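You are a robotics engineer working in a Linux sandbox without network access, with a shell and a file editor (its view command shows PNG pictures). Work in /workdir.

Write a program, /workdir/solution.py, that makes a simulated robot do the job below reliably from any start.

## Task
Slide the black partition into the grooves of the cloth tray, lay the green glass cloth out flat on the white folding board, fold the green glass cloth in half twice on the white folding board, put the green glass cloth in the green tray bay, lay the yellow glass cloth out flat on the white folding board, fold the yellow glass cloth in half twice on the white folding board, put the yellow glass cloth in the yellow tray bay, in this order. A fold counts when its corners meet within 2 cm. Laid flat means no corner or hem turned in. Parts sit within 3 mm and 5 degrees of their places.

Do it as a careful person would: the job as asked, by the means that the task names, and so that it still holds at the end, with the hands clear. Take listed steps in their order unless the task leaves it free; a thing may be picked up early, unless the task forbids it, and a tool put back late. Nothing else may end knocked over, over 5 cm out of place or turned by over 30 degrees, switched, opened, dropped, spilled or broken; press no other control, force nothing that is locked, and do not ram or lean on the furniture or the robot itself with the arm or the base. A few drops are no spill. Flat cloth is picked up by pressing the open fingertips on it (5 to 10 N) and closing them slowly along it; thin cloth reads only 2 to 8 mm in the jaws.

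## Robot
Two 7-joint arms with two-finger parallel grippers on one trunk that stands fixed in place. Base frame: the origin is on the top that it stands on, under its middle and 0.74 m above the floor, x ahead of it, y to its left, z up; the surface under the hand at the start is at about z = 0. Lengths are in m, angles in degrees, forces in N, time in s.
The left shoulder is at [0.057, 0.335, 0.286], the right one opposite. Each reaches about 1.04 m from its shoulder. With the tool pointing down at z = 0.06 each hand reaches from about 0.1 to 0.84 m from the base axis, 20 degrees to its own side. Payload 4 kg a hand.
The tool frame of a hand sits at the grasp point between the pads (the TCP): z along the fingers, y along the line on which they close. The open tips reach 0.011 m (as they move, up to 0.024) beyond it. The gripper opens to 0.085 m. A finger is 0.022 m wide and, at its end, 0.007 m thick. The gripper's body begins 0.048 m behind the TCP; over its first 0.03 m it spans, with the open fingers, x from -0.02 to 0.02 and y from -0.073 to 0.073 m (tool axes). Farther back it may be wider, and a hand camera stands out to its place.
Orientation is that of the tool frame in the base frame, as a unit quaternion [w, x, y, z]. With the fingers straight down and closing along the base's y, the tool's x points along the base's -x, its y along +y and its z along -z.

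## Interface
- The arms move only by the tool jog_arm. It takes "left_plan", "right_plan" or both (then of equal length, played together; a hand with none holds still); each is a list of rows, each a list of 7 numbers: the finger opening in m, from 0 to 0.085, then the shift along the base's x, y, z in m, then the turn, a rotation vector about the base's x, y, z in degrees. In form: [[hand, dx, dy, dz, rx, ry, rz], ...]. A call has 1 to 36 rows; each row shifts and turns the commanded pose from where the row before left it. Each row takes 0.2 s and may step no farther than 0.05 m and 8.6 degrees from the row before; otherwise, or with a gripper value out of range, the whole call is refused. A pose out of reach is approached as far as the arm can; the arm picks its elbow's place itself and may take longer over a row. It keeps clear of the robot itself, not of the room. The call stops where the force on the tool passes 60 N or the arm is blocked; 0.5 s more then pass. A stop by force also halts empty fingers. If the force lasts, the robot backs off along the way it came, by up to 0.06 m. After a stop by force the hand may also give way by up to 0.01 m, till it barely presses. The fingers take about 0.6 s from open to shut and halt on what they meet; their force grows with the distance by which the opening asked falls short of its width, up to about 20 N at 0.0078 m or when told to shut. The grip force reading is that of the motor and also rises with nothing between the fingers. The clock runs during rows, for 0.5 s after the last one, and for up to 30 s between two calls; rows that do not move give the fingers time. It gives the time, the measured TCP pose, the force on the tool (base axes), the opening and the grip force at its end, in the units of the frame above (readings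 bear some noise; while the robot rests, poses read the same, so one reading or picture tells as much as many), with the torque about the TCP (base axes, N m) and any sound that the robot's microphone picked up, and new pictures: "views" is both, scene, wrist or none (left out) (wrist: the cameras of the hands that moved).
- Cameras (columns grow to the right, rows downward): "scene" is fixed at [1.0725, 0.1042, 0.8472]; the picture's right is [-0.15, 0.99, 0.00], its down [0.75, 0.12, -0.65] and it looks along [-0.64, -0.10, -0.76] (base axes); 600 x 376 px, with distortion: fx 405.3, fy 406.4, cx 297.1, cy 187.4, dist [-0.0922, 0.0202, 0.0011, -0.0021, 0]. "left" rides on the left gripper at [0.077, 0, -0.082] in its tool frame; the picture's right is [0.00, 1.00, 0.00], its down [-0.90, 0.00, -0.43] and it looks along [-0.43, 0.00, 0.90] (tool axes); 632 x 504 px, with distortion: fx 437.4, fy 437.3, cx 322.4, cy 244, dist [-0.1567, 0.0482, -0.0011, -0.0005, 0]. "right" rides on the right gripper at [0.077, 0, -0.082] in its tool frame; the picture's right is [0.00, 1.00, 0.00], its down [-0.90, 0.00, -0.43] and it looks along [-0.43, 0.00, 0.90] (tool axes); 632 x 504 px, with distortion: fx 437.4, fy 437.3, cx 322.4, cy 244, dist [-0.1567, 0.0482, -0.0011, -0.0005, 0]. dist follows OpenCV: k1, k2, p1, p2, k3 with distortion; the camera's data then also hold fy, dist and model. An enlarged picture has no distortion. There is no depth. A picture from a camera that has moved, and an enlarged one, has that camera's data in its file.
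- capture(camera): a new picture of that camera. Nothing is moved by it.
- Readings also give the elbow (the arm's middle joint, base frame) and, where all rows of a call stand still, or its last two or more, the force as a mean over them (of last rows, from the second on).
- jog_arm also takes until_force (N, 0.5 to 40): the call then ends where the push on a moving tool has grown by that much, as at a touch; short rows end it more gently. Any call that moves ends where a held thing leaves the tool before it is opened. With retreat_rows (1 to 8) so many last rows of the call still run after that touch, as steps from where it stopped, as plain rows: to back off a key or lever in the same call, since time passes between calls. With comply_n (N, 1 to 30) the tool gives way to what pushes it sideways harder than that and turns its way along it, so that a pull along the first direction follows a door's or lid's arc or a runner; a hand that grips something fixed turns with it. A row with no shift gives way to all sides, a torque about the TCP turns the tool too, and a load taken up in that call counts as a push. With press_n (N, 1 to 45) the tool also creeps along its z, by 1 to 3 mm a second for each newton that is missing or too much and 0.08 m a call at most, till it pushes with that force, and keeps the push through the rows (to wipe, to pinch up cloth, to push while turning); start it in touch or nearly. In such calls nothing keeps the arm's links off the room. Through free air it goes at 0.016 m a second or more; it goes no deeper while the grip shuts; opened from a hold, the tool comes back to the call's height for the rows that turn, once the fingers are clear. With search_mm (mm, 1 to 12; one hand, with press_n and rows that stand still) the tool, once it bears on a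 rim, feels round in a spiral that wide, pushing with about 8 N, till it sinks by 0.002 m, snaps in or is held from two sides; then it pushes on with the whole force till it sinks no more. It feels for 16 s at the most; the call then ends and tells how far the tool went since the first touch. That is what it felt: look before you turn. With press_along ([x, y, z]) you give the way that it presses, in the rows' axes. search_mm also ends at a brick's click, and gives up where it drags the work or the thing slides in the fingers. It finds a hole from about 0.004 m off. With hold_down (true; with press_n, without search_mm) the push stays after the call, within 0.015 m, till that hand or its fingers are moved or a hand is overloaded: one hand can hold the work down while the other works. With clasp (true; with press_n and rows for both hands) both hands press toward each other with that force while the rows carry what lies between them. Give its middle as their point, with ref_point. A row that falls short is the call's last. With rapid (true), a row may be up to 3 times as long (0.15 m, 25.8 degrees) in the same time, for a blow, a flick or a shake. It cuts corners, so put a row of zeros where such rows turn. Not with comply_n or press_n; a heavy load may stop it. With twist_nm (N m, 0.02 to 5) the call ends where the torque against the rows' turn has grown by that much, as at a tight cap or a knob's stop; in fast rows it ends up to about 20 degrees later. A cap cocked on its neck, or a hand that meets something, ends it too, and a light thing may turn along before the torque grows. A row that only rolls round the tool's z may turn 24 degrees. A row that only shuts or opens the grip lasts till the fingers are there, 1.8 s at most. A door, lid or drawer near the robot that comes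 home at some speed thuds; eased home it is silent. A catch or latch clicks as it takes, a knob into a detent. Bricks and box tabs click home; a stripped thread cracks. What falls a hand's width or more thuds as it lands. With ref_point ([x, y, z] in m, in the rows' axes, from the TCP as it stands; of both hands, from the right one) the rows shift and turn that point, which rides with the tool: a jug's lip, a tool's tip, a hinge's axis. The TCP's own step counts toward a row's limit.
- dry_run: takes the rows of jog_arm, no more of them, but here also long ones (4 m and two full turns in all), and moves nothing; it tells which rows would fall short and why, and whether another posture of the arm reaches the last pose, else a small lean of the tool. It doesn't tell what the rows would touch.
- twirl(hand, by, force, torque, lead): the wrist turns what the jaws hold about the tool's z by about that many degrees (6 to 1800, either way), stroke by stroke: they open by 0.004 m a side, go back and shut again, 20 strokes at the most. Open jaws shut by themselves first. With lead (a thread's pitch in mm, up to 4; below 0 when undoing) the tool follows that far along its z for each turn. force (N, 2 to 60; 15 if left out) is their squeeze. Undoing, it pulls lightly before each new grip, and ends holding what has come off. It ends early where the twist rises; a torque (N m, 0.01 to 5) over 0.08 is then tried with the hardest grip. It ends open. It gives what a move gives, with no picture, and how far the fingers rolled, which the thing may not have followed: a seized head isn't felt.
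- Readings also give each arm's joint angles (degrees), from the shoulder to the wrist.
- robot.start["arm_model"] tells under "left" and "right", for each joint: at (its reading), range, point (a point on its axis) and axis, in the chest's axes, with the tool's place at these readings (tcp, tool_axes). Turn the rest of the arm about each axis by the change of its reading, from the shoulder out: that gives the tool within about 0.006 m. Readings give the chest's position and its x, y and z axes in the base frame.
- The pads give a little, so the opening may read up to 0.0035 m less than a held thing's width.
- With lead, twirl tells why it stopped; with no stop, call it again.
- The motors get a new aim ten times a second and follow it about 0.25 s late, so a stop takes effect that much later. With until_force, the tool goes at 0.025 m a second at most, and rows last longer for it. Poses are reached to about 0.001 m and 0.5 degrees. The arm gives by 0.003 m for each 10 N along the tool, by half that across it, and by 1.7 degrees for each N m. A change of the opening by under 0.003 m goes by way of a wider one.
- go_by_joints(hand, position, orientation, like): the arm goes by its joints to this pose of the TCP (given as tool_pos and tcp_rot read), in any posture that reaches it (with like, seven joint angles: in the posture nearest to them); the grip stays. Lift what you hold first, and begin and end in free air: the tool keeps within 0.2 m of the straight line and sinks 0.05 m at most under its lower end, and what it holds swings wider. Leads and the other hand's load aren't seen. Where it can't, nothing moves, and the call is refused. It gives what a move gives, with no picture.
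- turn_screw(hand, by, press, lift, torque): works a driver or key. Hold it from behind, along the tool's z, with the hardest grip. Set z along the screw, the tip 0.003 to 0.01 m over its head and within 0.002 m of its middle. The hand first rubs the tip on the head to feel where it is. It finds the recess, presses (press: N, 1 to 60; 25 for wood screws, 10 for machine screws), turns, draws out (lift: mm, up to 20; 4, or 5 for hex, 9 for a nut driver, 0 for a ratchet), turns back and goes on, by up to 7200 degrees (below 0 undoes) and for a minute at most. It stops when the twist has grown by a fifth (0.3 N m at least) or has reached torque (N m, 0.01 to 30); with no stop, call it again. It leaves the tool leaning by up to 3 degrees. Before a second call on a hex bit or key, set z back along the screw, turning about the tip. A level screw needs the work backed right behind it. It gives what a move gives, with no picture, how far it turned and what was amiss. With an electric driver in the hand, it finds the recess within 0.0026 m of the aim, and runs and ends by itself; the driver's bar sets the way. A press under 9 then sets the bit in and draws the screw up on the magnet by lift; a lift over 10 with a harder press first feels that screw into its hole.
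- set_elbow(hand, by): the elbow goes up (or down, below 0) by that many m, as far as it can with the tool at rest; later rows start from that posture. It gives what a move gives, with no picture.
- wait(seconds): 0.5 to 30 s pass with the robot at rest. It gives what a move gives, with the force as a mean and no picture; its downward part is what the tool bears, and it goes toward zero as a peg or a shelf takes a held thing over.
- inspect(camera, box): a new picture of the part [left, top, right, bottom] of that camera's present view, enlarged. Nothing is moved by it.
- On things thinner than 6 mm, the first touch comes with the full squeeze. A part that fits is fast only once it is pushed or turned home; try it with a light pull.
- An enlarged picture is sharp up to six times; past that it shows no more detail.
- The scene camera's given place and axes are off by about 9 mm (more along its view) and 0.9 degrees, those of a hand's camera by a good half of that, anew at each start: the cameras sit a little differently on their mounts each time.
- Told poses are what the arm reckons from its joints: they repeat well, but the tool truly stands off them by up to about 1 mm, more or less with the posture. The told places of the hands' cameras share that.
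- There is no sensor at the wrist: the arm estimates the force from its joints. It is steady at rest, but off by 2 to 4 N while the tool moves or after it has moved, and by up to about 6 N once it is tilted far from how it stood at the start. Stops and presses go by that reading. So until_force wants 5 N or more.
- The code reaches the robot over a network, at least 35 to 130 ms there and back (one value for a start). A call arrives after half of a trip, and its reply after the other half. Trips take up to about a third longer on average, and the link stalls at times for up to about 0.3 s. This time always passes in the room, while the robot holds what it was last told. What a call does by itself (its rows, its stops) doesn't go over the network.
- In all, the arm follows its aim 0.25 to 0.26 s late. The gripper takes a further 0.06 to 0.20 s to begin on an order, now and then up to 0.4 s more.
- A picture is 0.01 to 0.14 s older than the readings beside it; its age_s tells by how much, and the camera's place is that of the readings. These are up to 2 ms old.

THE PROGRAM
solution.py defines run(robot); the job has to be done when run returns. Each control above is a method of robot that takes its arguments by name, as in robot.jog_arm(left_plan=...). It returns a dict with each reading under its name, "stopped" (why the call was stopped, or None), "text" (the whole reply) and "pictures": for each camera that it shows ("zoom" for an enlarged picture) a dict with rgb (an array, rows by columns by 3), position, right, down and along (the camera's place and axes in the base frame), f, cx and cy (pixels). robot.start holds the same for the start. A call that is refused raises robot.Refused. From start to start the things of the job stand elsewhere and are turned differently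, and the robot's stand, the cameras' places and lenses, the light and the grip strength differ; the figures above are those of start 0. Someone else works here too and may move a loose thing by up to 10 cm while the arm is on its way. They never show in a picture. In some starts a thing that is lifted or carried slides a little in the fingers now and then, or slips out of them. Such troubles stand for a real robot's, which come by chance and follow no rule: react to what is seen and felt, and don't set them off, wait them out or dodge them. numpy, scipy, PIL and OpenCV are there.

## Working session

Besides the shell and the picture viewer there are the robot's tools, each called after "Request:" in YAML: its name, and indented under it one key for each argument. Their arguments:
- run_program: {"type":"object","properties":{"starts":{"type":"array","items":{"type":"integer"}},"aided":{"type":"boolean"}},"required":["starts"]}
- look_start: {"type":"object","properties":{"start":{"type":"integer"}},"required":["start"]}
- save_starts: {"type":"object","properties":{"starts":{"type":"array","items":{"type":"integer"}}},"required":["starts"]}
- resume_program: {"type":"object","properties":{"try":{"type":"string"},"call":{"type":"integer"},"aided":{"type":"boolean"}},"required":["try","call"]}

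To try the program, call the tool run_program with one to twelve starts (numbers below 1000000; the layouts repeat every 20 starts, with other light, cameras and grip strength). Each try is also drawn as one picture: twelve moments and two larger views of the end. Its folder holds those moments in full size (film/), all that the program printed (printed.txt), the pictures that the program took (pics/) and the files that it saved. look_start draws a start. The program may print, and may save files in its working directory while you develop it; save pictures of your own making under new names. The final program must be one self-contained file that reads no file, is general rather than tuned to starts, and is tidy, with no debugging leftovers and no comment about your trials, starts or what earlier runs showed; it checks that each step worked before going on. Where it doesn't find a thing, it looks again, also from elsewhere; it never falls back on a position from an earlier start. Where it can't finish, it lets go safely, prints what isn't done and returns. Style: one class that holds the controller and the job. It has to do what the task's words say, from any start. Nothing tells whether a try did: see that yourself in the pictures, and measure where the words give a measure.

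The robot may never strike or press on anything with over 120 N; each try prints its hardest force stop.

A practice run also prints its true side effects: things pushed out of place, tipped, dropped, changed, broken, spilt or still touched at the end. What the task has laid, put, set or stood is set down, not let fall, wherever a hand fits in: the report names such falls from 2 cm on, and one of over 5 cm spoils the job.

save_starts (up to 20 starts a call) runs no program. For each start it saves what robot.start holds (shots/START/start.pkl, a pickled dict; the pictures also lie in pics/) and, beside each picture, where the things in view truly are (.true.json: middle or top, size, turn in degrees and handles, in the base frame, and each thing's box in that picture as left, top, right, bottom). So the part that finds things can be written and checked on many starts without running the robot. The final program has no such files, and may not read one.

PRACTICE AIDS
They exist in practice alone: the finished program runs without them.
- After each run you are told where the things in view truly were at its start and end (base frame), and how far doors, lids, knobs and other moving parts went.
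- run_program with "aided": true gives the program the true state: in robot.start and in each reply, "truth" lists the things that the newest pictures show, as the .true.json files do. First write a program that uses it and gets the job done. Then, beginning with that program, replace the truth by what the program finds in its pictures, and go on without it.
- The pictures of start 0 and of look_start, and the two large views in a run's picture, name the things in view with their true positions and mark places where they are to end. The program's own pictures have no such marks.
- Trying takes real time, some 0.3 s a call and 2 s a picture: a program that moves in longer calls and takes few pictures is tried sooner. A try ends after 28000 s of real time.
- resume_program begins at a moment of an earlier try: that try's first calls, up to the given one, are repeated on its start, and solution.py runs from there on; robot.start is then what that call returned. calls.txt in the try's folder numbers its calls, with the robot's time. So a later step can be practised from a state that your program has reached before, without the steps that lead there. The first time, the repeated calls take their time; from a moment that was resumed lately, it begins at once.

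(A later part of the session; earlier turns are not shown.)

```bash
cd /workdir/dev; wc -l p[0-9]_*.py hooks.py; cat p0_head.py p1_motion.py
```

```text
   112 p0_head.py
   134 p1_motion.py
   284 p2_see.py
   211 p3_part.py
   163 p4_clothsee.py
   145 p5_clothmove.py
   196 p6_flat.py
   217 p7_fold.py
    44 p8_job.py
   156 hooks.py
  1662 total
"""Fits the partition into the cloth tray, then lays out, folds and stores two glass cloths."""
import contextlib
import itertools
from types import SimpleNamespace

import cv2
import numpy as np
from scipy.ndimage import gaussian_filter1d, minimum_filter1d
from scipy.optimize import least_squares
from scipy.spatial.transform import Rotation

HANDS = ("left", "right")
SIDE = {"left": 1, "right": -1}
OTHER = {"left": "right", "right": "left"}
UP = np.array([0.0, 0.0, 1.0])
FINGERS_DOWN = Rotation.from_quat([0, 1, 0, 0])

OPEN = 0.085                                  # widest opening of the jaws
CAMERA = np.array([0.077, 0.0, -0.082])       # a hand's camera in its tool frame
WRIST = 0.3095                                # from the wrist's centre to the TCP
REACH = (0.3, 0.705)                          # nearest and farthest that the wrist is sent from its shoulder
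FULL_REACH = 0.724                            # farthest where the hand presses on nothing
YAW_RANGE = (-5.0, 275.0)                     # turns that suit the left wrist; mirrored for the right
REST_JOINTS = np.array([-45, 15, -45, 112, 12, 60, 80])
GIVE = 0.0003                                 # m for each N along the tool

BOARD = (0.346, 0.356, 0.005)                 # size along its x and y, height of its top
TRAY = (0.38, 0.2, 0.036)
TRAY_FLOOR, TRAY_WALL = 0.004, 0.004
BAY_OFFSET = 0.094                            # from the grooves to the middle of a bay
LABEL = (0.16, 0.17)                          # the coloured floor of a bay
PARTITION = (0.003, 0.19, 0.06)
STAND = (0.03, 0.04)
CLOTH = 0.274                                 # side of a cloth
BITE = 0.052                                  # opening from which cloth is pinched up
OVERHANG = 0.032                              # how far a folded cloth stands out over the table's edge to be taken
PATIENCE = 2000                               # s of the robot's clock after which no cloth is laid out anew
TABLE = (0.05, 0.85, -0.6, 0.75)              # where things are looked for: x from, to, y from, to


class ClothJob:
    """The two-arm controller, its picture processing and the job."""

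    def __init__(self, robot):
        self.robot = robot
        self.now = robot.start
        self.grip = {h: float(np.clip(self.now[h + "_opening"], 0, OPEN)) for h in HANDS}
        self.pressed = {h: 0.0 for h in HANDS}
        self.load = {h: None for h in HANDS}
        self.mount = {camera: np.zeros(6) for camera in (*HANDS, "scene")}
        self.shoulder = {h: np.add(self.now["chest position"], robot.start["arm_model"][h]["point"][1]) for h in HANDS}
        self.board = self.tray = self.stand = self.edge = None
        self.overseen, self.misses = False, 0

    # ---------------------------------------------------------------- geometry

    @staticmethod
    def unit(v):
        return np.asarray(v, float) / max(np.linalg.norm(v), 1e-9)

    @staticmethod
    def way(degrees):
        """Level unit vector with this heading."""
        return np.array([np.cos(np.radians(degrees)), np.sin(np.radians(degrees))])

    @staticmethod
    def heading(v):
        return float(np.degrees(np.arctan2(v[1], v[0])))

    @staticmethod
    def wrap(degrees, period=360.0):
        return (degrees + period / 2) % period - period / 2

    @classmethod
    def at(cls, frame, x, y, z=None):
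        """Base position of a point given in a level frame (x, y, heading)."""
        xy = np.array(frame[:2]) + x * cls.way(frame[2]) + y * cls.way(frame[2] + 90)
        return xy if z is None else np.append(xy, z)

    @classmethod
    def rectangle(cls, frame, size, z=None):
        """The corners, counterclockwise, of a level rectangle round a frame."""
        return np.array([cls.at(frame, sx * size[0] / 2, sy * size[1] / 2, z) for sx, sy in ((1, -1), (1, 1), (-1, 1), (-1, -1))])

    @classmethod
    def within(cls, frame, points):
        """Level base positions expressed in a frame (x, y, heading)."""
        d = np.asarray(points)[..., :2] - frame[:2]
        return np.stack([d @ cls.way(frame[2]), d @ cls.way(frame[2] + 90)], -1)

    @staticmethod
    def pose(position, yaw, lean=(0.0, 0.0)):
        """A tool pose: position, turn about the vertical, and the degrees by which the fingers lean to x and y."""
        return np.array([*position, yaw, *lean], float)

    @staticmethod
    def attitude(pose):
        lean = Rotation.from_rotvec([pose[5], -pose[4], 0], degrees=True)
        return lean * Rotation.from_euler("z", pose[3], degrees=True) * FINGERS_DOWN

    @classmethod
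    def as_pose(cls, position, attitude, rough_yaw):
        along = attitude.apply(UP)
        lean = cls.unit(along[:2]) * np.degrees(np.arctan2(np.hypot(*along[:2]), -along[2]))
        upright = Rotation.from_rotvec([lean[1], -lean[0], 0], degrees=True).inv() * attitude
        return cls.pose(position, rough_yaw + cls.wrap(cls.heading(upright.apply([-1, 0, 0])) - rough_yaw), lean)

    @staticmethod
    def tip_length(opening):
        """How far the fingertips reach beyond the TCP."""
        return 0.0248 - 1.9 * opening ** 2

    # ---------------------------------------------------------------- moving

    def where(self, hand):
        """The measured pose, its yaw unwound by the readings of the wrist's two rolling joints."""
        (w, x, y, z), joints = self.now[hand + "_tcp_rot"], self.now[hand + "_joint angles"]
        rough = SIDE[hand] * (160 - joints[4] - joints[6])
        return self.as_pose(self.now[hand + "_tool_pos"], Rotation.from_quat([x, y, z, w]), rough)

    def force(self, hand):
        return np.array(self.now[hand + "_ft_force"], float)

    def holds(self, hand):
        return self.grip[hand] == 0 and self.now[hand + "_opening"] > 0.0007

    def is_at(self, hand, pose):
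        now = self.where(hand)
        return np.linalg.norm(now[:3] - pose[:3]) < 0.008 and (self.attitude(now) * self.attitude(pose).inv()).magnitude() < 0.08

    def yaws(self, hand, yaw, period=180.0):
        """The yaws that this wrist can take and that equal this one but for whole periods."""
        options = self.wrap(yaw, period) + period * np.arange(-3, 4)
        return [y for y in options if YAW_RANGE[0] <= SIDE[hand] * y <= YAW_RANGE[1]]

    def stretch(self, hand, pose):
        """Distance from the shoulder to the wrist at this pose."""
        return np.linalg.norm(pose[:3] - WRIST * self.attitude(pose).apply(UP) - self.shoulder[hand])

    def in_reach(self, hand, pose, way=None, reach=REACH[1]):
        """This pose, leaned (in line with the shoulder, or along a given line) as far as the reach demands."""
        outward = self.unit(pose[:2] - self.shoulder[hand][:2])
        way = outward if way is None else way * np.sign(way @ outward + 1e-9)
        pose = pose.copy()
        while self.stretch(hand, pose) > reach and np.hypot(*pose[4:]) < 56:
            pose[4:] += way
        while self.stretch(hand, pose) < REACH[0] and pose[4:] @ way > -30:
            pose[4:] -= way
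        return pose

    def tips(self, hand):
        """Where the fingertips are."""
        pose = self.where(hand)
        return pose[:3] + self.tip_length(self.grip[hand]) * self.attitude(pose).apply(UP)

    def by_tips(self, hand, tips, yaw, lean=(0.0, 0.0), way=None, reach=REACH[1]):
        """The pose, in reach, that brings the lowest edge of the fingertips to this place."""
        length = self.tip_length(self.grip[hand])
        pose = self.in_reach(hand, self.pose(tips + length * UP, yaw, lean), way, reach)
        across, _, along = self.attitude(pose).as_matrix().T
        pose[:3] = tips - length * along + 0.01 * abs(across[2]) * UP
        return pose

    def jog(self, plans, **options):
        """Plays rows of any number; tells whether all of them ran."""
        for first in range(0, len(next(iter(plans.values()))), 36):
            rows = {h + "_plan": np.array(plan[first:first + 36], float).tolist() for h, plan in plans.items()}
            self.now = self.robot.jog_arm(**rows, **options)
            if self.now["stopped"]:
                return False
        return True

    def move(self, routes, step=0.045, turn=8.0, rest=0, **options):
        """Takes one or both hands through their lists of poses, in step with each other; tells whether they got there."""
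        last = {h: self.where(h) for h in routes}
        for h in routes:
            last[h][:3] += GIVE * self.pressed[h] * self.attitude(last[h]).apply(UP)
            self.pressed[h] = 0.0
        plans = {h: [] for h in routes}
        for goals in zip(*routes.values()):
            legs = {h: goal - last[h] for h, goal in zip(routes, goals)}
            count = max(max(np.linalg.norm(d[:3]) / step, (abs(d[3]) + np.hypot(*d[4:])) / turn) for d in legs.values())
            count = max(1, int(np.ceil(count)))
            for h, leg in legs.items():
                for _ in range(count):
                    goal = last[h] + leg / count
                    roll = (self.attitude(goal) * self.attitude(last[h]).inv()).as_rotvec(degrees=True)
                    plans[h].append([self.grip[h], *leg[:3] / count, *roll])
                    last[h] = goal
        for h in routes:
            plans[h] += [[self.grip[h]] + [0] * 6] * rest
        return self.jog(plans, **options) and all(self.is_at(h, route[-1]) for h, route in routes.items())

    def travel(self, goals, height=0.16, rest=1):
        """Brings empty hands to these poses, clear of all that is on the table; an idle hand goes aside meanwhile."""
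        idle = [h for h in HANDS if h not in goals and not self.load[h]]
        aside = {h: self.rest_pose(h) for h in idle if not self.is_at(h, self.rest_pose(h))}
        arrived = self.cross_over({**aside, **goals}, height, rest)
        strayed = [h for h, goal in goals.items() if not (arrived or self.is_at(h, goal))]
        for h in idle + strayed:
            self.straighten(h)
        return not strayed or self.cross_over(goals, height, rest)

    def cross_over(self, goals, height, rest):
        """Takes the hands up to this height, across, and down to their goals."""
        routes = {}
        for h, goal in goals.items():
            rise, over = self.where(h), goal.copy()
            rise[2], over[2] = max(rise[2], height), max(over[2], height)
            routes[h] = [self.in_reach(h, rise), self.in_reach(h, over), goal]
        for k in (2, 0):
            if all(np.allclose(r[k], r[1] if k else self.where(h), atol=1e-3) for h, r in routes.items()):
                routes = {h: r[:k] + r[k + 1:] for h, r in routes.items()}
        return (not routes or self.move(routes, step=0.07, turn=15.0, rest=rest, rapid=True)
                or self.move({h: [goal] for h, goal in goals.items()}, rest=rest))

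    def park(self):
        self.travel({}, rest=0)

    def rest_pose(self, hand):
        return self.pose((0.36, SIDE[hand] * 0.42, 0.26), SIDE[hand] * 90)

    def straighten(self, hand):
        """Puts an empty arm right, at rest, if its elbow has sunk or swung inward, or if its joints have wound up."""
        pose, elbow = self.rest_pose(hand), self.now[hand + "_elbow"]
        if SIDE[hand] * elbow[1] < 0.27 or elbow[2] < 0.65:
            self.now = self.robot.set_elbow(hand=hand, by=0.2)
        if self.is_at(hand, pose) and np.all(np.abs(self.now[hand + "_joint angles"] - REST_JOINTS) < (75, 60, 75, 60, 75, 55, 90)):
            return
        x, y, z, w = self.attitude(pose).as_quat()
        with contextlib.suppress(self.robot.Refused):
            self.now = self.robot.go_by_joints(hand=hand, position=pose[:3].tolist(), orientation=[w, x, y, z], like=REST_JOINTS.tolist())

    def set_grip(self, hands, opening, rows=2):
        for h in hands:
            self.grip[h] = opening
        self.jog({h: [[opening] + [0] * 6] * rows for h in hands})

    def lift(self, hands, by, step=0.025, **options):
        return self.move({h: [self.where(h) + [0, 0, by, 0, 0, 0]] for h in hands}, step=step, **options)

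    def let_go(self, hands, opening):
        self.set_grip(hands, opening)
        self.load.update({h: None for h in hands})
        self.lift(hands, 0.07)
```

```bash
cd /workdir/dev; cat p2_see.py
```

```text
    # ---------------------------------------------------------------- pictures

    @staticmethod
    def axes(pic):
        return np.stack([pic["right"], pic["down"], pic["along"]], 1)

    @classmethod
    def remounted(cls, pic, error):
        """The picture with its told place and axes corrected by the error of the camera's mount."""
        u, _, v = np.linalg.svd(pic["told"][1])
        axes = u @ v @ Rotation.from_rotvec(error[3:]).as_matrix()
        return dict(pic, position=pic["told"][0] + u @ v @ error[:3], right=axes[:, 0], down=axes[:, 1], along=axes[:, 2])

    def calibrated(self, pic, camera):
        pic = {"fy": pic["f"], "dist": np.zeros(5), **pic, "camera": camera, "told": (pic["position"], self.axes(pic)),
               "opening": self.now.get(camera + "_opening")}
        return self.remounted(pic, self.mount[camera])

    def picture(self, camera):
        return self.calibrated(self.robot.capture(camera=camera)["pictures"][camera], camera)

    def close_up(self, frame, size, whole=None):
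        """An enlarged picture of a level rectangle: by the scene camera, or by the one that has just taken this whole picture."""
        whole = whole or self.calibrated(self.robot.start["pictures"]["scene"], "scene")
        pixels = np.clip(self.project(whole, self.rectangle(frame, size, 0.0)), 0, whole["rgb"].shape[1::-1])
        box = [int(v) for v in (*pixels.min(0), *pixels.max(0))]
        return self.calibrated(self.robot.inspect(camera=whole["camera"], box=box)["pictures"]["zoom"], whole["camera"])

    def view_pose(self, hand, target, height, yaw, slant=15.0):
        """Where the hand has to be for its camera, at this height, to see the target slanting down."""
        camera = np.append(target[:2] - self.way(yaw) * height * np.tan(np.radians(slant)), height)
        upright = self.pose((0, 0, 0), yaw)
        return self.in_reach(hand, self.pose(camera - self.attitude(upright).apply(CAMERA), yaw))

    def view(self, hand, target, height, yaw, slant=15.0):
        self.grip[hand] = OPEN
        self.travel({hand: self.view_pose(hand, target, height, yaw, slant)}, rest=2)
        return self.picture(hand)

    def survey(self):
        """Pictures of the table: by the scene camera, then by the hands' cameras from several places."""
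        self.park()
        yield self.picture("scene")
        for hand, spots in (("left", ((0.47, 0.13), (0.46, 0.44), (0.33, 0.2))), ("right", ((0.5, -0.22), (0.33, -0.2)))):
            for spot in spots:
                yield self.view(hand, np.array(spot), 0.55, SIDE[hand] * 5, 17)

    def search(self, finder, name):
        for pic in self.survey():
            found = finder(pic)
            if found is not None:
                return found
        raise RuntimeError("the %s was not found" % name)

    @classmethod
    def project(cls, pic, points):
        local = (np.asarray(points, float) - pic["position"]) @ cls.axes(pic)
        x, y = np.moveaxis(local[..., :2] / np.maximum(local[..., 2:], 1e-6), -1, 0)
        k1, k2, p1, p2, k3 = pic["dist"]
        r2 = np.minimum(x * x + y * y, 2.0)
        gain = 1 + r2 * (k1 + r2 * (k2 + r2 * k3))
        u = x * gain + 2 * p1 * x * y + p2 * (r2 + 2 * x * x)
        v = y * gain + p1 * (r2 + 2 * y * y) + 2 * p2 * x * y
        return np.stack([pic["cx"] + pic["f"] * u, pic["cy"] + pic["fy"] * v], -1).astype(np.float32)

    @staticmethod
    def unhidden(pic, pixels):
        """Which pixels lie in the picture and are not covered by the camera's own fingers."""
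        u, v = pixels[..., 0], pixels[..., 1]
        rows, columns = pic["rgb"].shape[:2]
        inside = (u > 2) & (u < columns - 3) & (v > 2) & (v < rows - 3)
        if pic["camera"] == "scene":
            return inside
        beyond_tips = v < pic["cy"] + (0.12 if pic["opening"] > 0.08 else 0.03) * pic["f"]
        return inside & (beyond_tips | (np.abs(u - pic["cx"]) < (3.9 * pic["opening"] - 0.06) * pic["f"]))

    @classmethod
    def top_view(cls, pic, box, z, cell):
        """The picture as a map of the level z (rows along x, columns along y), and which cells it shows."""
        x, y = np.meshgrid(np.arange(box[0], box[1], cell), np.arange(box[2], box[3], cell), indexing="ij")
        pixels = cls.project(pic, np.stack([x, y, np.full_like(x, z)], -1))
        return cv2.remap(pic["rgb"], pixels, None, cv2.INTER_LINEAR).astype(np.float32), cls.unhidden(pic, pixels)

    @staticmethod
    def coloured(image, colour):
        """Mask of the green or the yellow parts of an image."""
        red, green, blue = np.moveaxis(np.log(cv2.GaussianBlur(image, (0, 0), 0.8) + 8), -1, 0)
        tint = green - (red + blue) / 2
        if colour == "green":
            return (tint > 0.11) & (green > red + 0.07) & (green > blue - 0.03) & (green > 3.6)
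        return (tint > 0.14) & (red > blue + 0.55) & (red > green - 0.03) & (red > 3.9)

    @classmethod
    def rectangles(cls, mask, box, cell, clean):
        """For each patch of a map: its frame (y along the longer side), length, width and how well it fills them."""
        mask = cv2.morphologyEx(mask.astype(np.uint8), cv2.MORPH_OPEN, np.ones((int(clean / cell) | 1,) * 2))
        for contour in cv2.findContours(mask, cv2.RETR_EXTERNAL, cv2.CHAIN_APPROX_SIMPLE)[0]:
            corners = cv2.boxPoints(cv2.minAreaRect(contour))[:, ::-1] * cell + [box[0], box[2]]
            short, long = sorted((corners[1] - corners[0], corners[2] - corners[1]), key=np.linalg.norm)
            length, width = np.linalg.norm(long), np.linalg.norm(short)
            frame = np.array([*corners.mean(0), cls.wrap(cls.heading(long) - 90, 180)])
            yield frame, length, width, cv2.contourArea(contour) * cell ** 2 / max(length * width, 1e-9)

    def spot_board(self, pic):
        image, shown = self.top_view(pic, TABLE, BOARD[2], 0.004)
        white = image.min(2) * shown
        for share in (0.7, 0.8, 0.6):
            for frame, length, width, fill in self.rectangles(white > share * np.percentile(white, 96), TABLE, 0.004, 0.06):
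                if 0.32 < width and length < 0.39 and fill > 0.85:
                    return np.array([*frame[:2], self.wrap(frame[2], 90)])
        return None

    def spot_tray(self, pic):
        """The tray's frame; its x points to the green bay."""
        image, shown = self.top_view(pic, TABLE, TRAY_FLOOR, 0.003)
        labels = [[frame for frame, length, width, fill in self.rectangles(self.coloured(image, c) & shown, TABLE, 0.003, 0.009)
                   if 0.1 < width and length < 0.19 and fill > 0.82] for c in ("green", "yellow")]
        for green in labels[0]:
            for yellow in labels[1]:
                apart = green[:2] - yellow[:2]
                if abs(np.linalg.norm(apart) - 2 * BAY_OFFSET) < 0.03:
                    return np.array([*(green[:2] + yellow[:2]) / 2, self.heading(apart)])
        return None

    def dark_patches(self, pic, z):
        """Frames of the dark grey patches of the partition's size that the left hand reaches, the likeliest first."""
        image, shown = self.top_view(pic, TABLE, z, 0.002)
        red, green, blue = np.moveaxis(image + 1, -1, 0)
        table = shown & (blue > 1.2 * red)
        if not table.any():
            return []
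        grey = shown & (blue / red < 0.89 * np.median((blue / red)[table])) & (blue > 0.6 * green)
        found = []
        for darkness in (0.55, 0.85):
            dark = cv2.morphologyEx(np.uint8(grey & (blue < darkness * np.median(blue[table]))), cv2.MORPH_CLOSE, np.ones((3, 3)))
            for frame, length, width, fill in self.rectangles(dark, TABLE, 0.002, 0.006):
                known = any(np.linalg.norm(frame[:2] - other[:2]) < 0.015 for _, other in found)
                if 0.16 < length < 0.27 and width < 0.11 and fill > 0.5 and frame[0] > 0.15 and frame[1] > -0.15 and not known:
                    found.append((abs(length - PARTITION[1]) + 0.3 * abs(width - PARTITION[2]) - 0.05 * fill, frame))
        return [frame for _, frame in sorted(found, key=lambda patch: patch[0])]

    # ---------------------------------------------------------------- fitting outlines

    @staticmethod
    def contrast(pic, kind):
        """An image in which a thing of this kind is brighter than what surrounds it."""
        red, green, blue = np.moveaxis(pic["rgb"].astype(np.float32), -1, 0)
        return {"white": red, "label": green - np.minimum(red, blue), "black": -100 * np.log(blue + 30)}[kind]

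    @classmethod
    def outer_edges(cls, pic, frame, size, kind):
        """The outline of a box on the table; each edge is (one end, other end, way out, kind of contrast)."""
        edges = []
        for k in range(4):
            out = np.append(cls.way(frame[2] + 90 * k), 0)
            top, foot = cls.rectangle(frame, size, size[2]), cls.rectangle(frame, size, 0.0)
            corners = foot if size[2] > 0.01 and (pic["position"] - top[k]) @ out > 0 else top
            edges.append((corners[k], corners[(k + 1) % 4], out, kind))
        return edges

    @classmethod
    def label_edges(cls, pic, tray, size=LABEL):
        return [edge for side in (1, -1) for edge in
                cls.outer_edges(pic, (*cls.at(tray, side * BAY_OFFSET, 0), tray[2]), (*size, TRAY_FLOOR), "label")]

    @classmethod
    def edge_rays(cls, pic, edge, span):
        """Rays (in the camera's axes) to where the picture shows this edge, at most span from where it should be."""
        a, b, out, kind = edge
        spots = a + np.linspace(0.06, 0.94, 25)[:, None] * (b - a)
        offsets = np.arange(-span, span + 1e-9, 0.00025)
        pixels = cls.project(pic, spots[:, None] + offsets[:, None] * out)
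        profile = cv2.remap(cls.contrast(pic, kind), pixels, None, cv2.INTER_LINEAR)
        slope = -4 * np.gradient(cv2.GaussianBlur(profile, (0, 0), 2.5, sigmaY=0.01), axis=1)
        shown = cls.unhidden(pic, pixels)
        peak, row = (slope * shown).argmax(1), np.arange(len(spots))
        k = np.clip(peak, 4, len(offsets) - 5)
        good = (k == peak) & (slope[row, k] > 5) & shown[row, k - 4] & shown[row, k + 4]
        before, top, after = (slope[row, k + d] for d in (-1, 0, 1))
        found = offsets[k] + 0.000125 * (before - after) / np.minimum(before - 2 * top + after, -1e-9)
        return ((spots + found[:, None] * out)[good] - pic["position"]) @ cls.axes(pic)

    @classmethod
    def fit(cls, model, guess, spread, spans):
        """Fits numbers so that the edges lie on the pictures; model(numbers) lists (picture, edges).

        Gives the numbers and the share of the expected edge points that agree with them."""
        numbers = guess = np.array(guess, float)

        def misses(x):
            rows = []
            for (pic, edges), found in zip(model(x), rays):
                for (a, b, _, _), ray in zip(edges, found):
                    normal = cls.unit(np.cross(a - pic["position"], b - a))
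                    rows.append(ray @ cls.axes(pic).T @ normal / 0.0004)
            return np.concatenate(rows + [2 * (x - guess) / spread])

        for span in spans:
            rays = [[cls.edge_rays(pic, edge, span) for edge in edges] for pic, edges in model(numbers)]
            result = least_squares(misses, numbers, x_scale=spread, loss="cauchy" if span < 0.01 else "soft_l1", max_nfev=25)
            numbers = result.x
        expected = sum(cls.unhidden(pic, cls.project(pic, a + np.linspace(0.06, 0.94, 25)[:, None] * (b - a))).sum()
                       for pic, edges in model(numbers) for a, b, _, _ in edges)
        return numbers, np.sum(np.abs(result.fun[:-len(guess)]) < 3) / max(expected, 20)

    def fit_tray(self, pic, guess):
        """The tray's frame, if the picture shows it near this guess."""
        frame, share = self.fit(lambda x: [(pic, self.label_edges(pic, x) + self.outer_edges(pic, x, TRAY, "white"))],
                                guess, np.array([0.05, 0.05, 10]), (0.012, 0.005, 0.002))
        return frame if share > 0.35 else None

    def follow_tray(self):
        """Checks that the tray is where it was measured, and finds it anew if it is not."""
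        def measure(near):
            return self.fit_tray(self.close_up(near, (0.5, 0.3)) if self.overseen else self.view("left", near, 0.4, 90, 13), near)

        if self.load["left"] and not self.overseen:
            return
        frame = measure(self.tray)
        if frame is None:
            guess = self.spot_tray(self.picture("scene"))
            if guess is None and any(self.load.values()):
                return
            guess = self.search(self.spot_tray, "cloth tray") if guess is None else guess
            frame = measure(guess)
            frame = guess if frame is None else frame
        if np.linalg.norm(frame[:2] - self.tray[:2]) > 0.004 or abs(frame[2] - self.tray[2]) > 1.5:
            self.tray = frame

    def table_edge(self, pic):
        """The board's x at which the table ends; None where the picture shows no end within reach."""
        xs = np.arange(BOARD[0] / 2 + 0.012, BOARD[0] / 2 + 0.12, 0.001)
        pixels = self.project(pic, [[self.at(self.board, x, y, 0.0) for x in xs] for y in np.linspace(-0.14, 0.14, 29)])
        strip = np.log(cv2.remap(pic["rgb"], pixels, None, cv2.INTER_LINEAR) + 8.0)
        hue = np.ma.median(np.ma.array(strip[..., 2] - strip[..., 0], mask=~self.unhidden(pic, pixels)), axis=0)
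        change = np.ma.filled(np.abs(hue[6:] - hue[:-6]), 0)
        return xs[change.argmax() + 3] if change.max() > 0.2 else None

    def calibrate(self):
        """Finds the board, the tray and the table's far edge, and from several views the errors of the camera mounts.

        Notes whether the scene camera oversees the board from the front, where the arms are not in its way."""
        board, tray = self.search(self.spot_board, "folding board"), self.search(self.spot_tray, "cloth tray")
        of_board = [self.view(hand, self.at(board, x, SIDE[hand] * y), height, SIDE[hand] * yaw) for hand in ("right", "left")
                    for x, y, height, yaw in ((-0.02, 0.1, 0.4, 90), (-0.04, -0.02, 0.36, 10), (-0.07, 0.16, 0.27, 10),
                                              (-0.12, 0.13, 0.26, 180), (-0.12, -0.05, 0.3, 180))]
        of_tray = [self.view("left", self.at(tray, x, y), height, yaw, 13)
                   for x, y, height, yaw in ((0.06, 0.04, 0.3, 180), (-0.04, -0.04, 0.3, 180), (0, 0.02, 0.4, 90))]

        def by_hands(x):
            seen = [self.remounted(p, x[:6] if p["camera"] == "left" else x[6:12]) for p in of_board + of_tray]
            return ([(p, self.outer_edges(p, x[12:15], (*x[18:20], BOARD[2]), "white")) for p in seen[:len(of_board)]]
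                    + [(p, self.label_edges(p, x[15:18], x[20:22])) for p in seen[len(of_board):]])

        def by_scene(x):
            p = self.remounted(overview, x)
            return [(p, self.outer_edges(p, self.board, BOARD, "white") + self.label_edges(p, self.tray)
                     + self.outer_edges(p, self.tray, TRAY, "white"))]

        guess = [*np.zeros(12), *self.refine(board, of_board, self.spot_board),
                 *self.refine(tray, of_tray, self.spot_tray), *BOARD[:2], *LABEL]
        spread = np.array(([0.004] * 3 + [0.008] * 3) * 2 + [0.05, 0.05, 10] * 2 + [0.003] * 4)
        x, share = self.fit(by_hands, guess, spread, (0.02, 0.01, 0.004, 0.002))
        self.mount["left"], self.mount["right"], self.board, self.tray = x[:6], x[6:12], x[12:15], x[15:18]
        ends = [x for x in (self.table_edge(self.remounted(p, self.mount[p["camera"]])) for p in of_board) if x is not None]
        if share < 0.75 or not ends:
            return False
        self.edge = np.median(ends)
        self.park()
        overview = self.close_up((*(self.board[:2] * 0.62 + self.tray[:2] * 0.38), self.board[2]), (0.46, 0.7))
        spotted = self.spot_board(self.remounted(overview, np.zeros(6)))
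        shift = np.zeros(2) if spotted is None else self.board[:2] - spotted[:2]
        guess = np.append(np.append(shift, 0) @ overview["told"][1], np.zeros(3))
        self.mount["scene"], share = self.fit(by_scene, guess, np.full(6, 0.02), (0.012, 0.006, 0.003))
        self.overseen = share > 0.4 and overview["position"][0] > self.board[0]
        if share <= 0.4:
            self.mount["scene"] = guess
        return True

    @staticmethod
    def refine(frame, pictures, finder):
        """The middle one of the frames that these closer pictures give, if they give any."""
        return np.median([found for found in map(finder, pictures) if found is not None] or [frame], axis=0)
```

```bash
cd /workdir/dev; cat p3_part.py; cat p8_job.py; cat run_final.txt
```

```text
    # ---------------------------------------------------------------- the partition

    @classmethod
    def plate_edges(cls, pic, centre, turn):
        """The partition's outline as this picture shows it; turn gives its axes (thickness, length, height)."""
        normal, along, up = turn.as_matrix().T
        facing = np.sign((pic["position"] - centre) @ normal) * normal * PARTITION[0] / 2
        edges = []
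        for out, reach, run in ((up, 2, along), (-up, 2, along), (along, 1, up), (-along, 1, up)):
            middle = centre + out * PARTITION[reach] / 2
            middle = middle - facing * np.sign((pic["position"] - middle) @ out)
            half = run * PARTITION[3 - reach] / 2
            edges.append((middle - half, middle + half, out, "black"))
        return edges

    def fit_plate(self, pictures, frame, z, standing, pitch=0.0):
        """The partition near this frame and height, standing or lying; with a pitch, one of its ends is up on a wall of the tray."""
        def model(x):
            turn = Rotation.from_euler("yxz", [x[4], x[5], x[2]], degrees=True)
            return [(pic, self.plate_edges(pic, x[[0, 1, 3]], turn)) for pic in pictures]

        upright = standing and not pitch
        spread = np.array([0.03, 0.03, 10, *((1e-5, 1e-3, 1e-3) if upright else (0.01, 3 if standing else 20, 5))])
        x, share = self.fit(model, [*frame, z, 0 if standing else 90, pitch], spread, (0.02, 0.008, 0.003))
        return SimpleNamespace(frame=x[:3], z=x[3], tilt=np.hypot(x[4] - 90, x[5]), standing=standing, upright=upright, share=share)

    def face_views(self, frame):
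        """Two pictures of the partition's face."""
        yaw = min(self.yaws("left", frame[2]), key=lambda y: abs(y - 170))
        return [self.view("left", self.at(frame, 0, y), 0.26, yaw, slant) for y, slant in ((0.03, 28), (-0.03, 20))]

    def measure_plate(self, guess):
        """The partition, standing or lying, if closer views show it near this frame."""
        def fitted(z, *posture):
            near = [frame for pic in views for frame in self.dark_patches(pic, z) if np.linalg.norm(frame[:2] - guess[:2]) < 0.06]
            return self.fit_plate(views, (near + [guess])[0], z, *posture)

        views = self.face_views(guess)
        level = ((PARTITION[2] / 2 + min(self.walls_round(guess), TRAY_FLOOR), True), (0.008, False))
        astride = ((0.053, True, 13), (0.053, True, -13), (0.025, False, 13), (0.025, False, -13))
        for postures in (level, astride):
            best = max((fitted(*posture) for posture in postures), key=lambda plate: plate.share + 0.1 * plate.upright)
            if best.share > (0.6 if best.upright else 0.85) or self.in_grooves(best):
                return best
        return None

    def find_partition(self):
        """Looks for the partition at the board's near edge, then all over the table."""
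        def finder(pic):
            return next(filter(None, map(self.measure_plate, self.dark_patches(pic, PARTITION[2] / 3)[:2])), None)

        return finder(self.view("left", self.at(self.board, -BOARD[0] / 2, 0), 0.38, 180, 17)) or self.search(finder, "partition")

    def still_stands(self, pic, plate):
        """Whether the picture shows the partition's top edge where it was measured."""
        across = np.linspace(-0.004, 0.004, 17)
        strip = [[self.at(plate.frame, x, y, plate.z + PARTITION[2] / 2) for x in across] for y in np.linspace(-0.05, 0.05, 60)]
        profile = np.median(cv2.remap(pic["rgb"].astype(np.float32), self.project(pic, strip), None, cv2.INTER_LINEAR), axis=0)
        return np.abs(profile[3:] - profile[:-3]).sum(1).max() > 14

    def walls_round(self, frame):
        """The height of the tray's walls if this place lies within them."""
        return TRAY[2] if np.all(np.abs(self.within(self.tray, frame)) < np.array(TRAY[:2]) / 2) else 0.0

    def close_on_plate(self, centre):
        """Shuts the left hand on the partition's top edge and notes how it sits in the tool frame."""
        self.set_grip(["left"], 0.0, 4)
        tool = self.where("left")
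        self.load["left"] = SimpleNamespace(cloth=False, centre=self.attitude(tool).inv().apply(centre - tool[:3]) * [1, 0, 1],
                                            turn=FINGERS_DOWN.inv() * Rotation.from_euler("z", -90, degrees=True))
        return self.holds("left")

    def take_standing(self, plate):
        """Draws the standing partition up out of what holds it."""
        frame, self.grip["left"] = plate.frame, 0.05
        yaw = min(self.yaws("left", frame[2] + 90), key=lambda y: abs(y - 90))
        return (self.travel({"left": self.pose(self.at(frame, 0.03, 0, plate.z + 0.09), yaw)}, rest=2)
                and (not plate.upright or self.still_stands(self.picture("left"), plate))
                and self.move({"left": [self.pose(self.at(frame, 0, 0, plate.z + 0.062), yaw)]}, rest=1)
                and self.move({"left": [self.pose(self.at(frame, 0, 0, plate.z + 0.023), yaw)]}, until_force=8)
                and self.close_on_plate(self.at(frame, 0, 0, plate.z))
                and self.lift(["left"], 0.032 + self.walls_round(frame), step=0.012))

    def take_lying(self, plate):
        """Picks the lying partition up by its long edges and hands it to the left hand; a tilted one is first laid flat."""
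        yaw = min(self.yaws("right", plate.frame[2] + 90), key=lambda y: abs(y + 90))
        place, self.grip["right"] = plate.frame[:2] - 0.06 * self.way(yaw), 0.074
        above, down = (self.by_tips("right", np.append(place, z), yaw, way=self.way(yaw)) for z in (0.04 + self.walls_round(plate.frame), -0.005))
        if not self.travel({"right": above}):
            return False
        self.move({"right": [down]}, step=0.005, until_force=6)
        self.lift(["right"], 0.0035 - GIVE * min(self.force("right")[2], 0))
        self.set_grip(["right"], 0.0, 3)
        self.load["right"] = SimpleNamespace(cloth=False)
        if not (0.04 < self.now["right_opening"] < 0.064 and self.lift(["right"], 0.025 + self.walls_round(plate.frame), step=0.012)):
            return False
        if plate.tilt > 8 or self.now["right_opening"] < 0.055:
            self.move({"right": [self.pose(self.at(self.board, 0, 0.06, self.where("right")[2]), self.board[2] - 90)]}, step=0.03)
            return False
        centre, sideways = self.at(self.board, 0, 0, 0.065), self.way(self.board[2] + 90)
        giving, taking = self.pose(centre, self.board[2], 45 * sideways), self.pose(centre, self.board[2] + 180, -45 * sideways)
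        giving[:3] -= self.attitude(giving).apply([-0.06, 0, self.tip_length(PARTITION[2]) - PARTITION[0] / 2])
        self.grip["left"] = 0.04
        if not (self.move({"right": [giving]}, step=0.03) and self.travel({"left": self.backed(taking, 0.075)})
                and self.holds("right") and self.move({"left": [self.backed(taking, 0.023)]}, until_force=10)
                and self.close_on_plate(centre)):
            return False
        self.set_grip(["right"], OPEN)
        self.load["right"] = None
        self.move({"right": [self.backed(giving, 0.06)]}, step=0.02)
        self.park()
        return self.move({"left": [self.pose(centre + 0.025 * UP, self.board[2] + 180)]}, step=0.02)

    def backed(self, pose, by):
        """This pose, drawn back along the fingers."""
        return pose - np.append(by * self.attitude(pose).apply(UP), np.zeros(3))

    def check_hold(self):
        """Shows the held partition to the right camera and notes how it sits in the fingers now."""
        hold = self.load["left"]
        if not self.move({"left": [self.pose(self.at(self.board, 0.0, 0.03, 0.095), self.board[2] + 90)]}, step=0.035):
            return False
        tool, attitude = self.where("left"), self.attitude(self.where("left"))
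        centre, turn = tool[:3] + attitude.apply(hold.centre), attitude * hold.turn
        self.grip["right"] = OPEN
        watch = self.pose((0, 0, 0), self.board[2] - 5, 28 * self.way(self.board[2]))
        watch[:3] = self.at(self.board, -0.26, 0.0, 0.25) - self.attitude(watch).apply(CAMERA)
        self.travel({"right": watch}, rest=2)
        pic = self.picture("right")
        self.park()

        along, normal, up = turn.apply([0, 1, 0]), turn.apply([1, 0, 0]), attitude.apply(-UP)

        def model(x):
            edges = self.plate_edges(pic, centre + x[0] * along + x[1] * up + x[3] * normal, turn * Rotation.from_euler("x", x[2], degrees=True))
            return [(pic, [(a + x[4] * out, b + x[4] * out, out, kind) for a, b, out, kind in edges])]

        spread = np.array([0.02, 0.02, 15, 0.004, 0.003])
        for slid, tipped in itertools.product((0, 0.03, -0.03, 0.06, -0.06), (0, 20, -20)):
            x, share = self.fit(model, [slid, 0, tipped, 0, 0], spread, (0.02, 0.008, 0.003))
            if share > 0.6:
                break
        slid, sunk, hold.tipped = x[:3] * (np.abs(x[:3]) > (0.0015, 0.004, 1)) * (share > 0.6)
        hold.centre = hold.centre + attitude.inv().apply(slid * along + sunk * up)
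        hold.turn = hold.turn * Rotation.from_euler("x", hold.tipped, degrees=True)
        return self.holds("left")

    def over_grooves(self, bottom, shift=0.0):
        """The pose of the left hand that holds the partition in line with the grooves, its lower edge at this height."""
        frame, hold = np.array([*self.tray[:2], self.wrap(self.tray[2], 180)]), self.load["left"]
        attitude = Rotation.from_euler("z", frame[2], degrees=True) * hold.turn.inv()
        return self.as_pose(self.at(frame, 0, shift, bottom + PARTITION[2] / 2) - attitude.apply(hold.centre), attitude, 90)

    def slide_in(self, shift):
        """Lowers the held partition into the grooves; tells whether it went home."""
        self.follow_tray()
        self.lift(["left"], 0.02)
        if not self.move({"left": [self.over_grooves(TRAY[2] + 0.015)]}, step=0.035, rest=2):
            return False
        tray = self.fit_tray(self.picture("left"), self.tray)
        if tray is None or not self.holds("left"):
            return False
        if np.linalg.norm(tray[:2] - self.tray[:2]) > 0.0015 or abs(tray[2] - self.tray[2]) > 0.6:
            self.tray = tray
        self.move({"left": [self.over_grooves(TRAY[2] + 0.004, shift)]}, step=0.02, rest=1)
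        self.move({"left": [self.over_grooves(TRAY_FLOOR - 0.003, shift)]}, step=0.005, until_force=10)
        short = self.where("left")[2] - self.over_grooves(TRAY_FLOOR)[2]
        if short > 0.008 and self.holds("left"):
            self.lift(["left"], TRAY[2] + 0.02 - short, step=0.015)
        return short <= 0.008

    def in_grooves(self, plate):
        return (plate.upright and plate.share > 0.52 and np.all(np.abs(self.within(self.tray, plate.frame)) < (0.004, 0.008))
                and abs(self.wrap(plate.frame[2] - self.tray[2], 180)) < 3)

    def sits_in_grooves(self):
        return self.in_grooves(self.fit_plate(self.face_views(self.tray), self.tray, TRAY_FLOOR + PARTITION[2] / 2, True))

    def fit_partition(self):
        """One go at bringing the partition from wherever it is into the grooves; tells whether it is seen sitting there."""
        self.follow_tray()
        plate = self.find_partition()
        if self.in_grooves(plate):
            return True
        if plate.upright and self.stand is None and not self.walls_round(plate.frame):
            self.stand = plate.frame
        if not (self.take_standing(plate) if plate.standing else self.take_lying(plate)):
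            return False
        shift = 0.0
        for go in range(5):
            if not self.check_hold():
                break
            shift -= 0.001 * np.sign(self.load["left"].tipped) * (go > 0)       # away from the end that met the wall
            if self.slide_in(shift):
                self.let_go(["left"], 0.03)
                if self.sits_in_grooves():
                    return True
                self.park()
                self.follow_tray()
                return self.sits_in_grooves()
        return False

    def set_plate_down(self, hand):
        """Lowers the partition, if this hand still has it, onto the board and lets go."""
        if self.holds(hand):
            here = self.where(hand)
            self.move({hand: [self.pose(self.at(self.board, 0, 0.03, max(here[2], 0.06)), here[3])]}, step=0.03)
            self.lift([hand], -self.where(hand)[2], step=0.005, until_force=6)
            self.lift([hand], 0.001)
        self.let_go([hand], min(self.now[hand + "_opening"] + 0.025, OPEN))

    # ---------------------------------------------------------------- the job

    def free_hands(self):
        """Sets down whatever the hands hold."""
        for h in HANDS:
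            if self.load[h] and not self.load[h].cloth:
                self.set_plate_down(h)
        self.put_down()

    def persist(self, step, tries, failure):
        """Repeats a step until it tells that it worked."""
        for _ in range(tries):
            worked = False
            with contextlib.suppress(self.robot.Refused):
                worked = step()
            self.free_hands()
            if worked:
                return
        raise RuntimeError(failure)

    def do_cloth(self, colour):
        def attempt():
            doubled = self.fold_once(self.square_up(self.lay_flat(colour)))
            folded = doubled and self.fold_twice(doubled)
            return folded and self.store(folded)

        self.persist(attempt, 10, "the %s cloth could not be folded and stored" % colour)

    def work(self):
        """Does the job; where it can't, it lets go and says what is left."""
        left = ["fitting the partition", "the green cloth", "the yellow cloth"]
        try:
            self.persist(self.calibrate, 3, "the board, the tray and the table's edge could not be measured")
            self.persist(self.fit_partition, 6, "the partition did not go into the grooves")
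            for colour in ("green", "yellow"):
                del left[0]
                self.do_cloth(colour)
            left.clear()
        except RuntimeError as trouble:
            print("Stopped: %s." % trouble)
        finally:
            self.free_hands()
            self.park()
            print("Not done: %s." % ", ".join(left) if left else "The partition is fitted and both cloths lie folded in their bays.")


def run(robot):
    ClothJob(robot).work()
```

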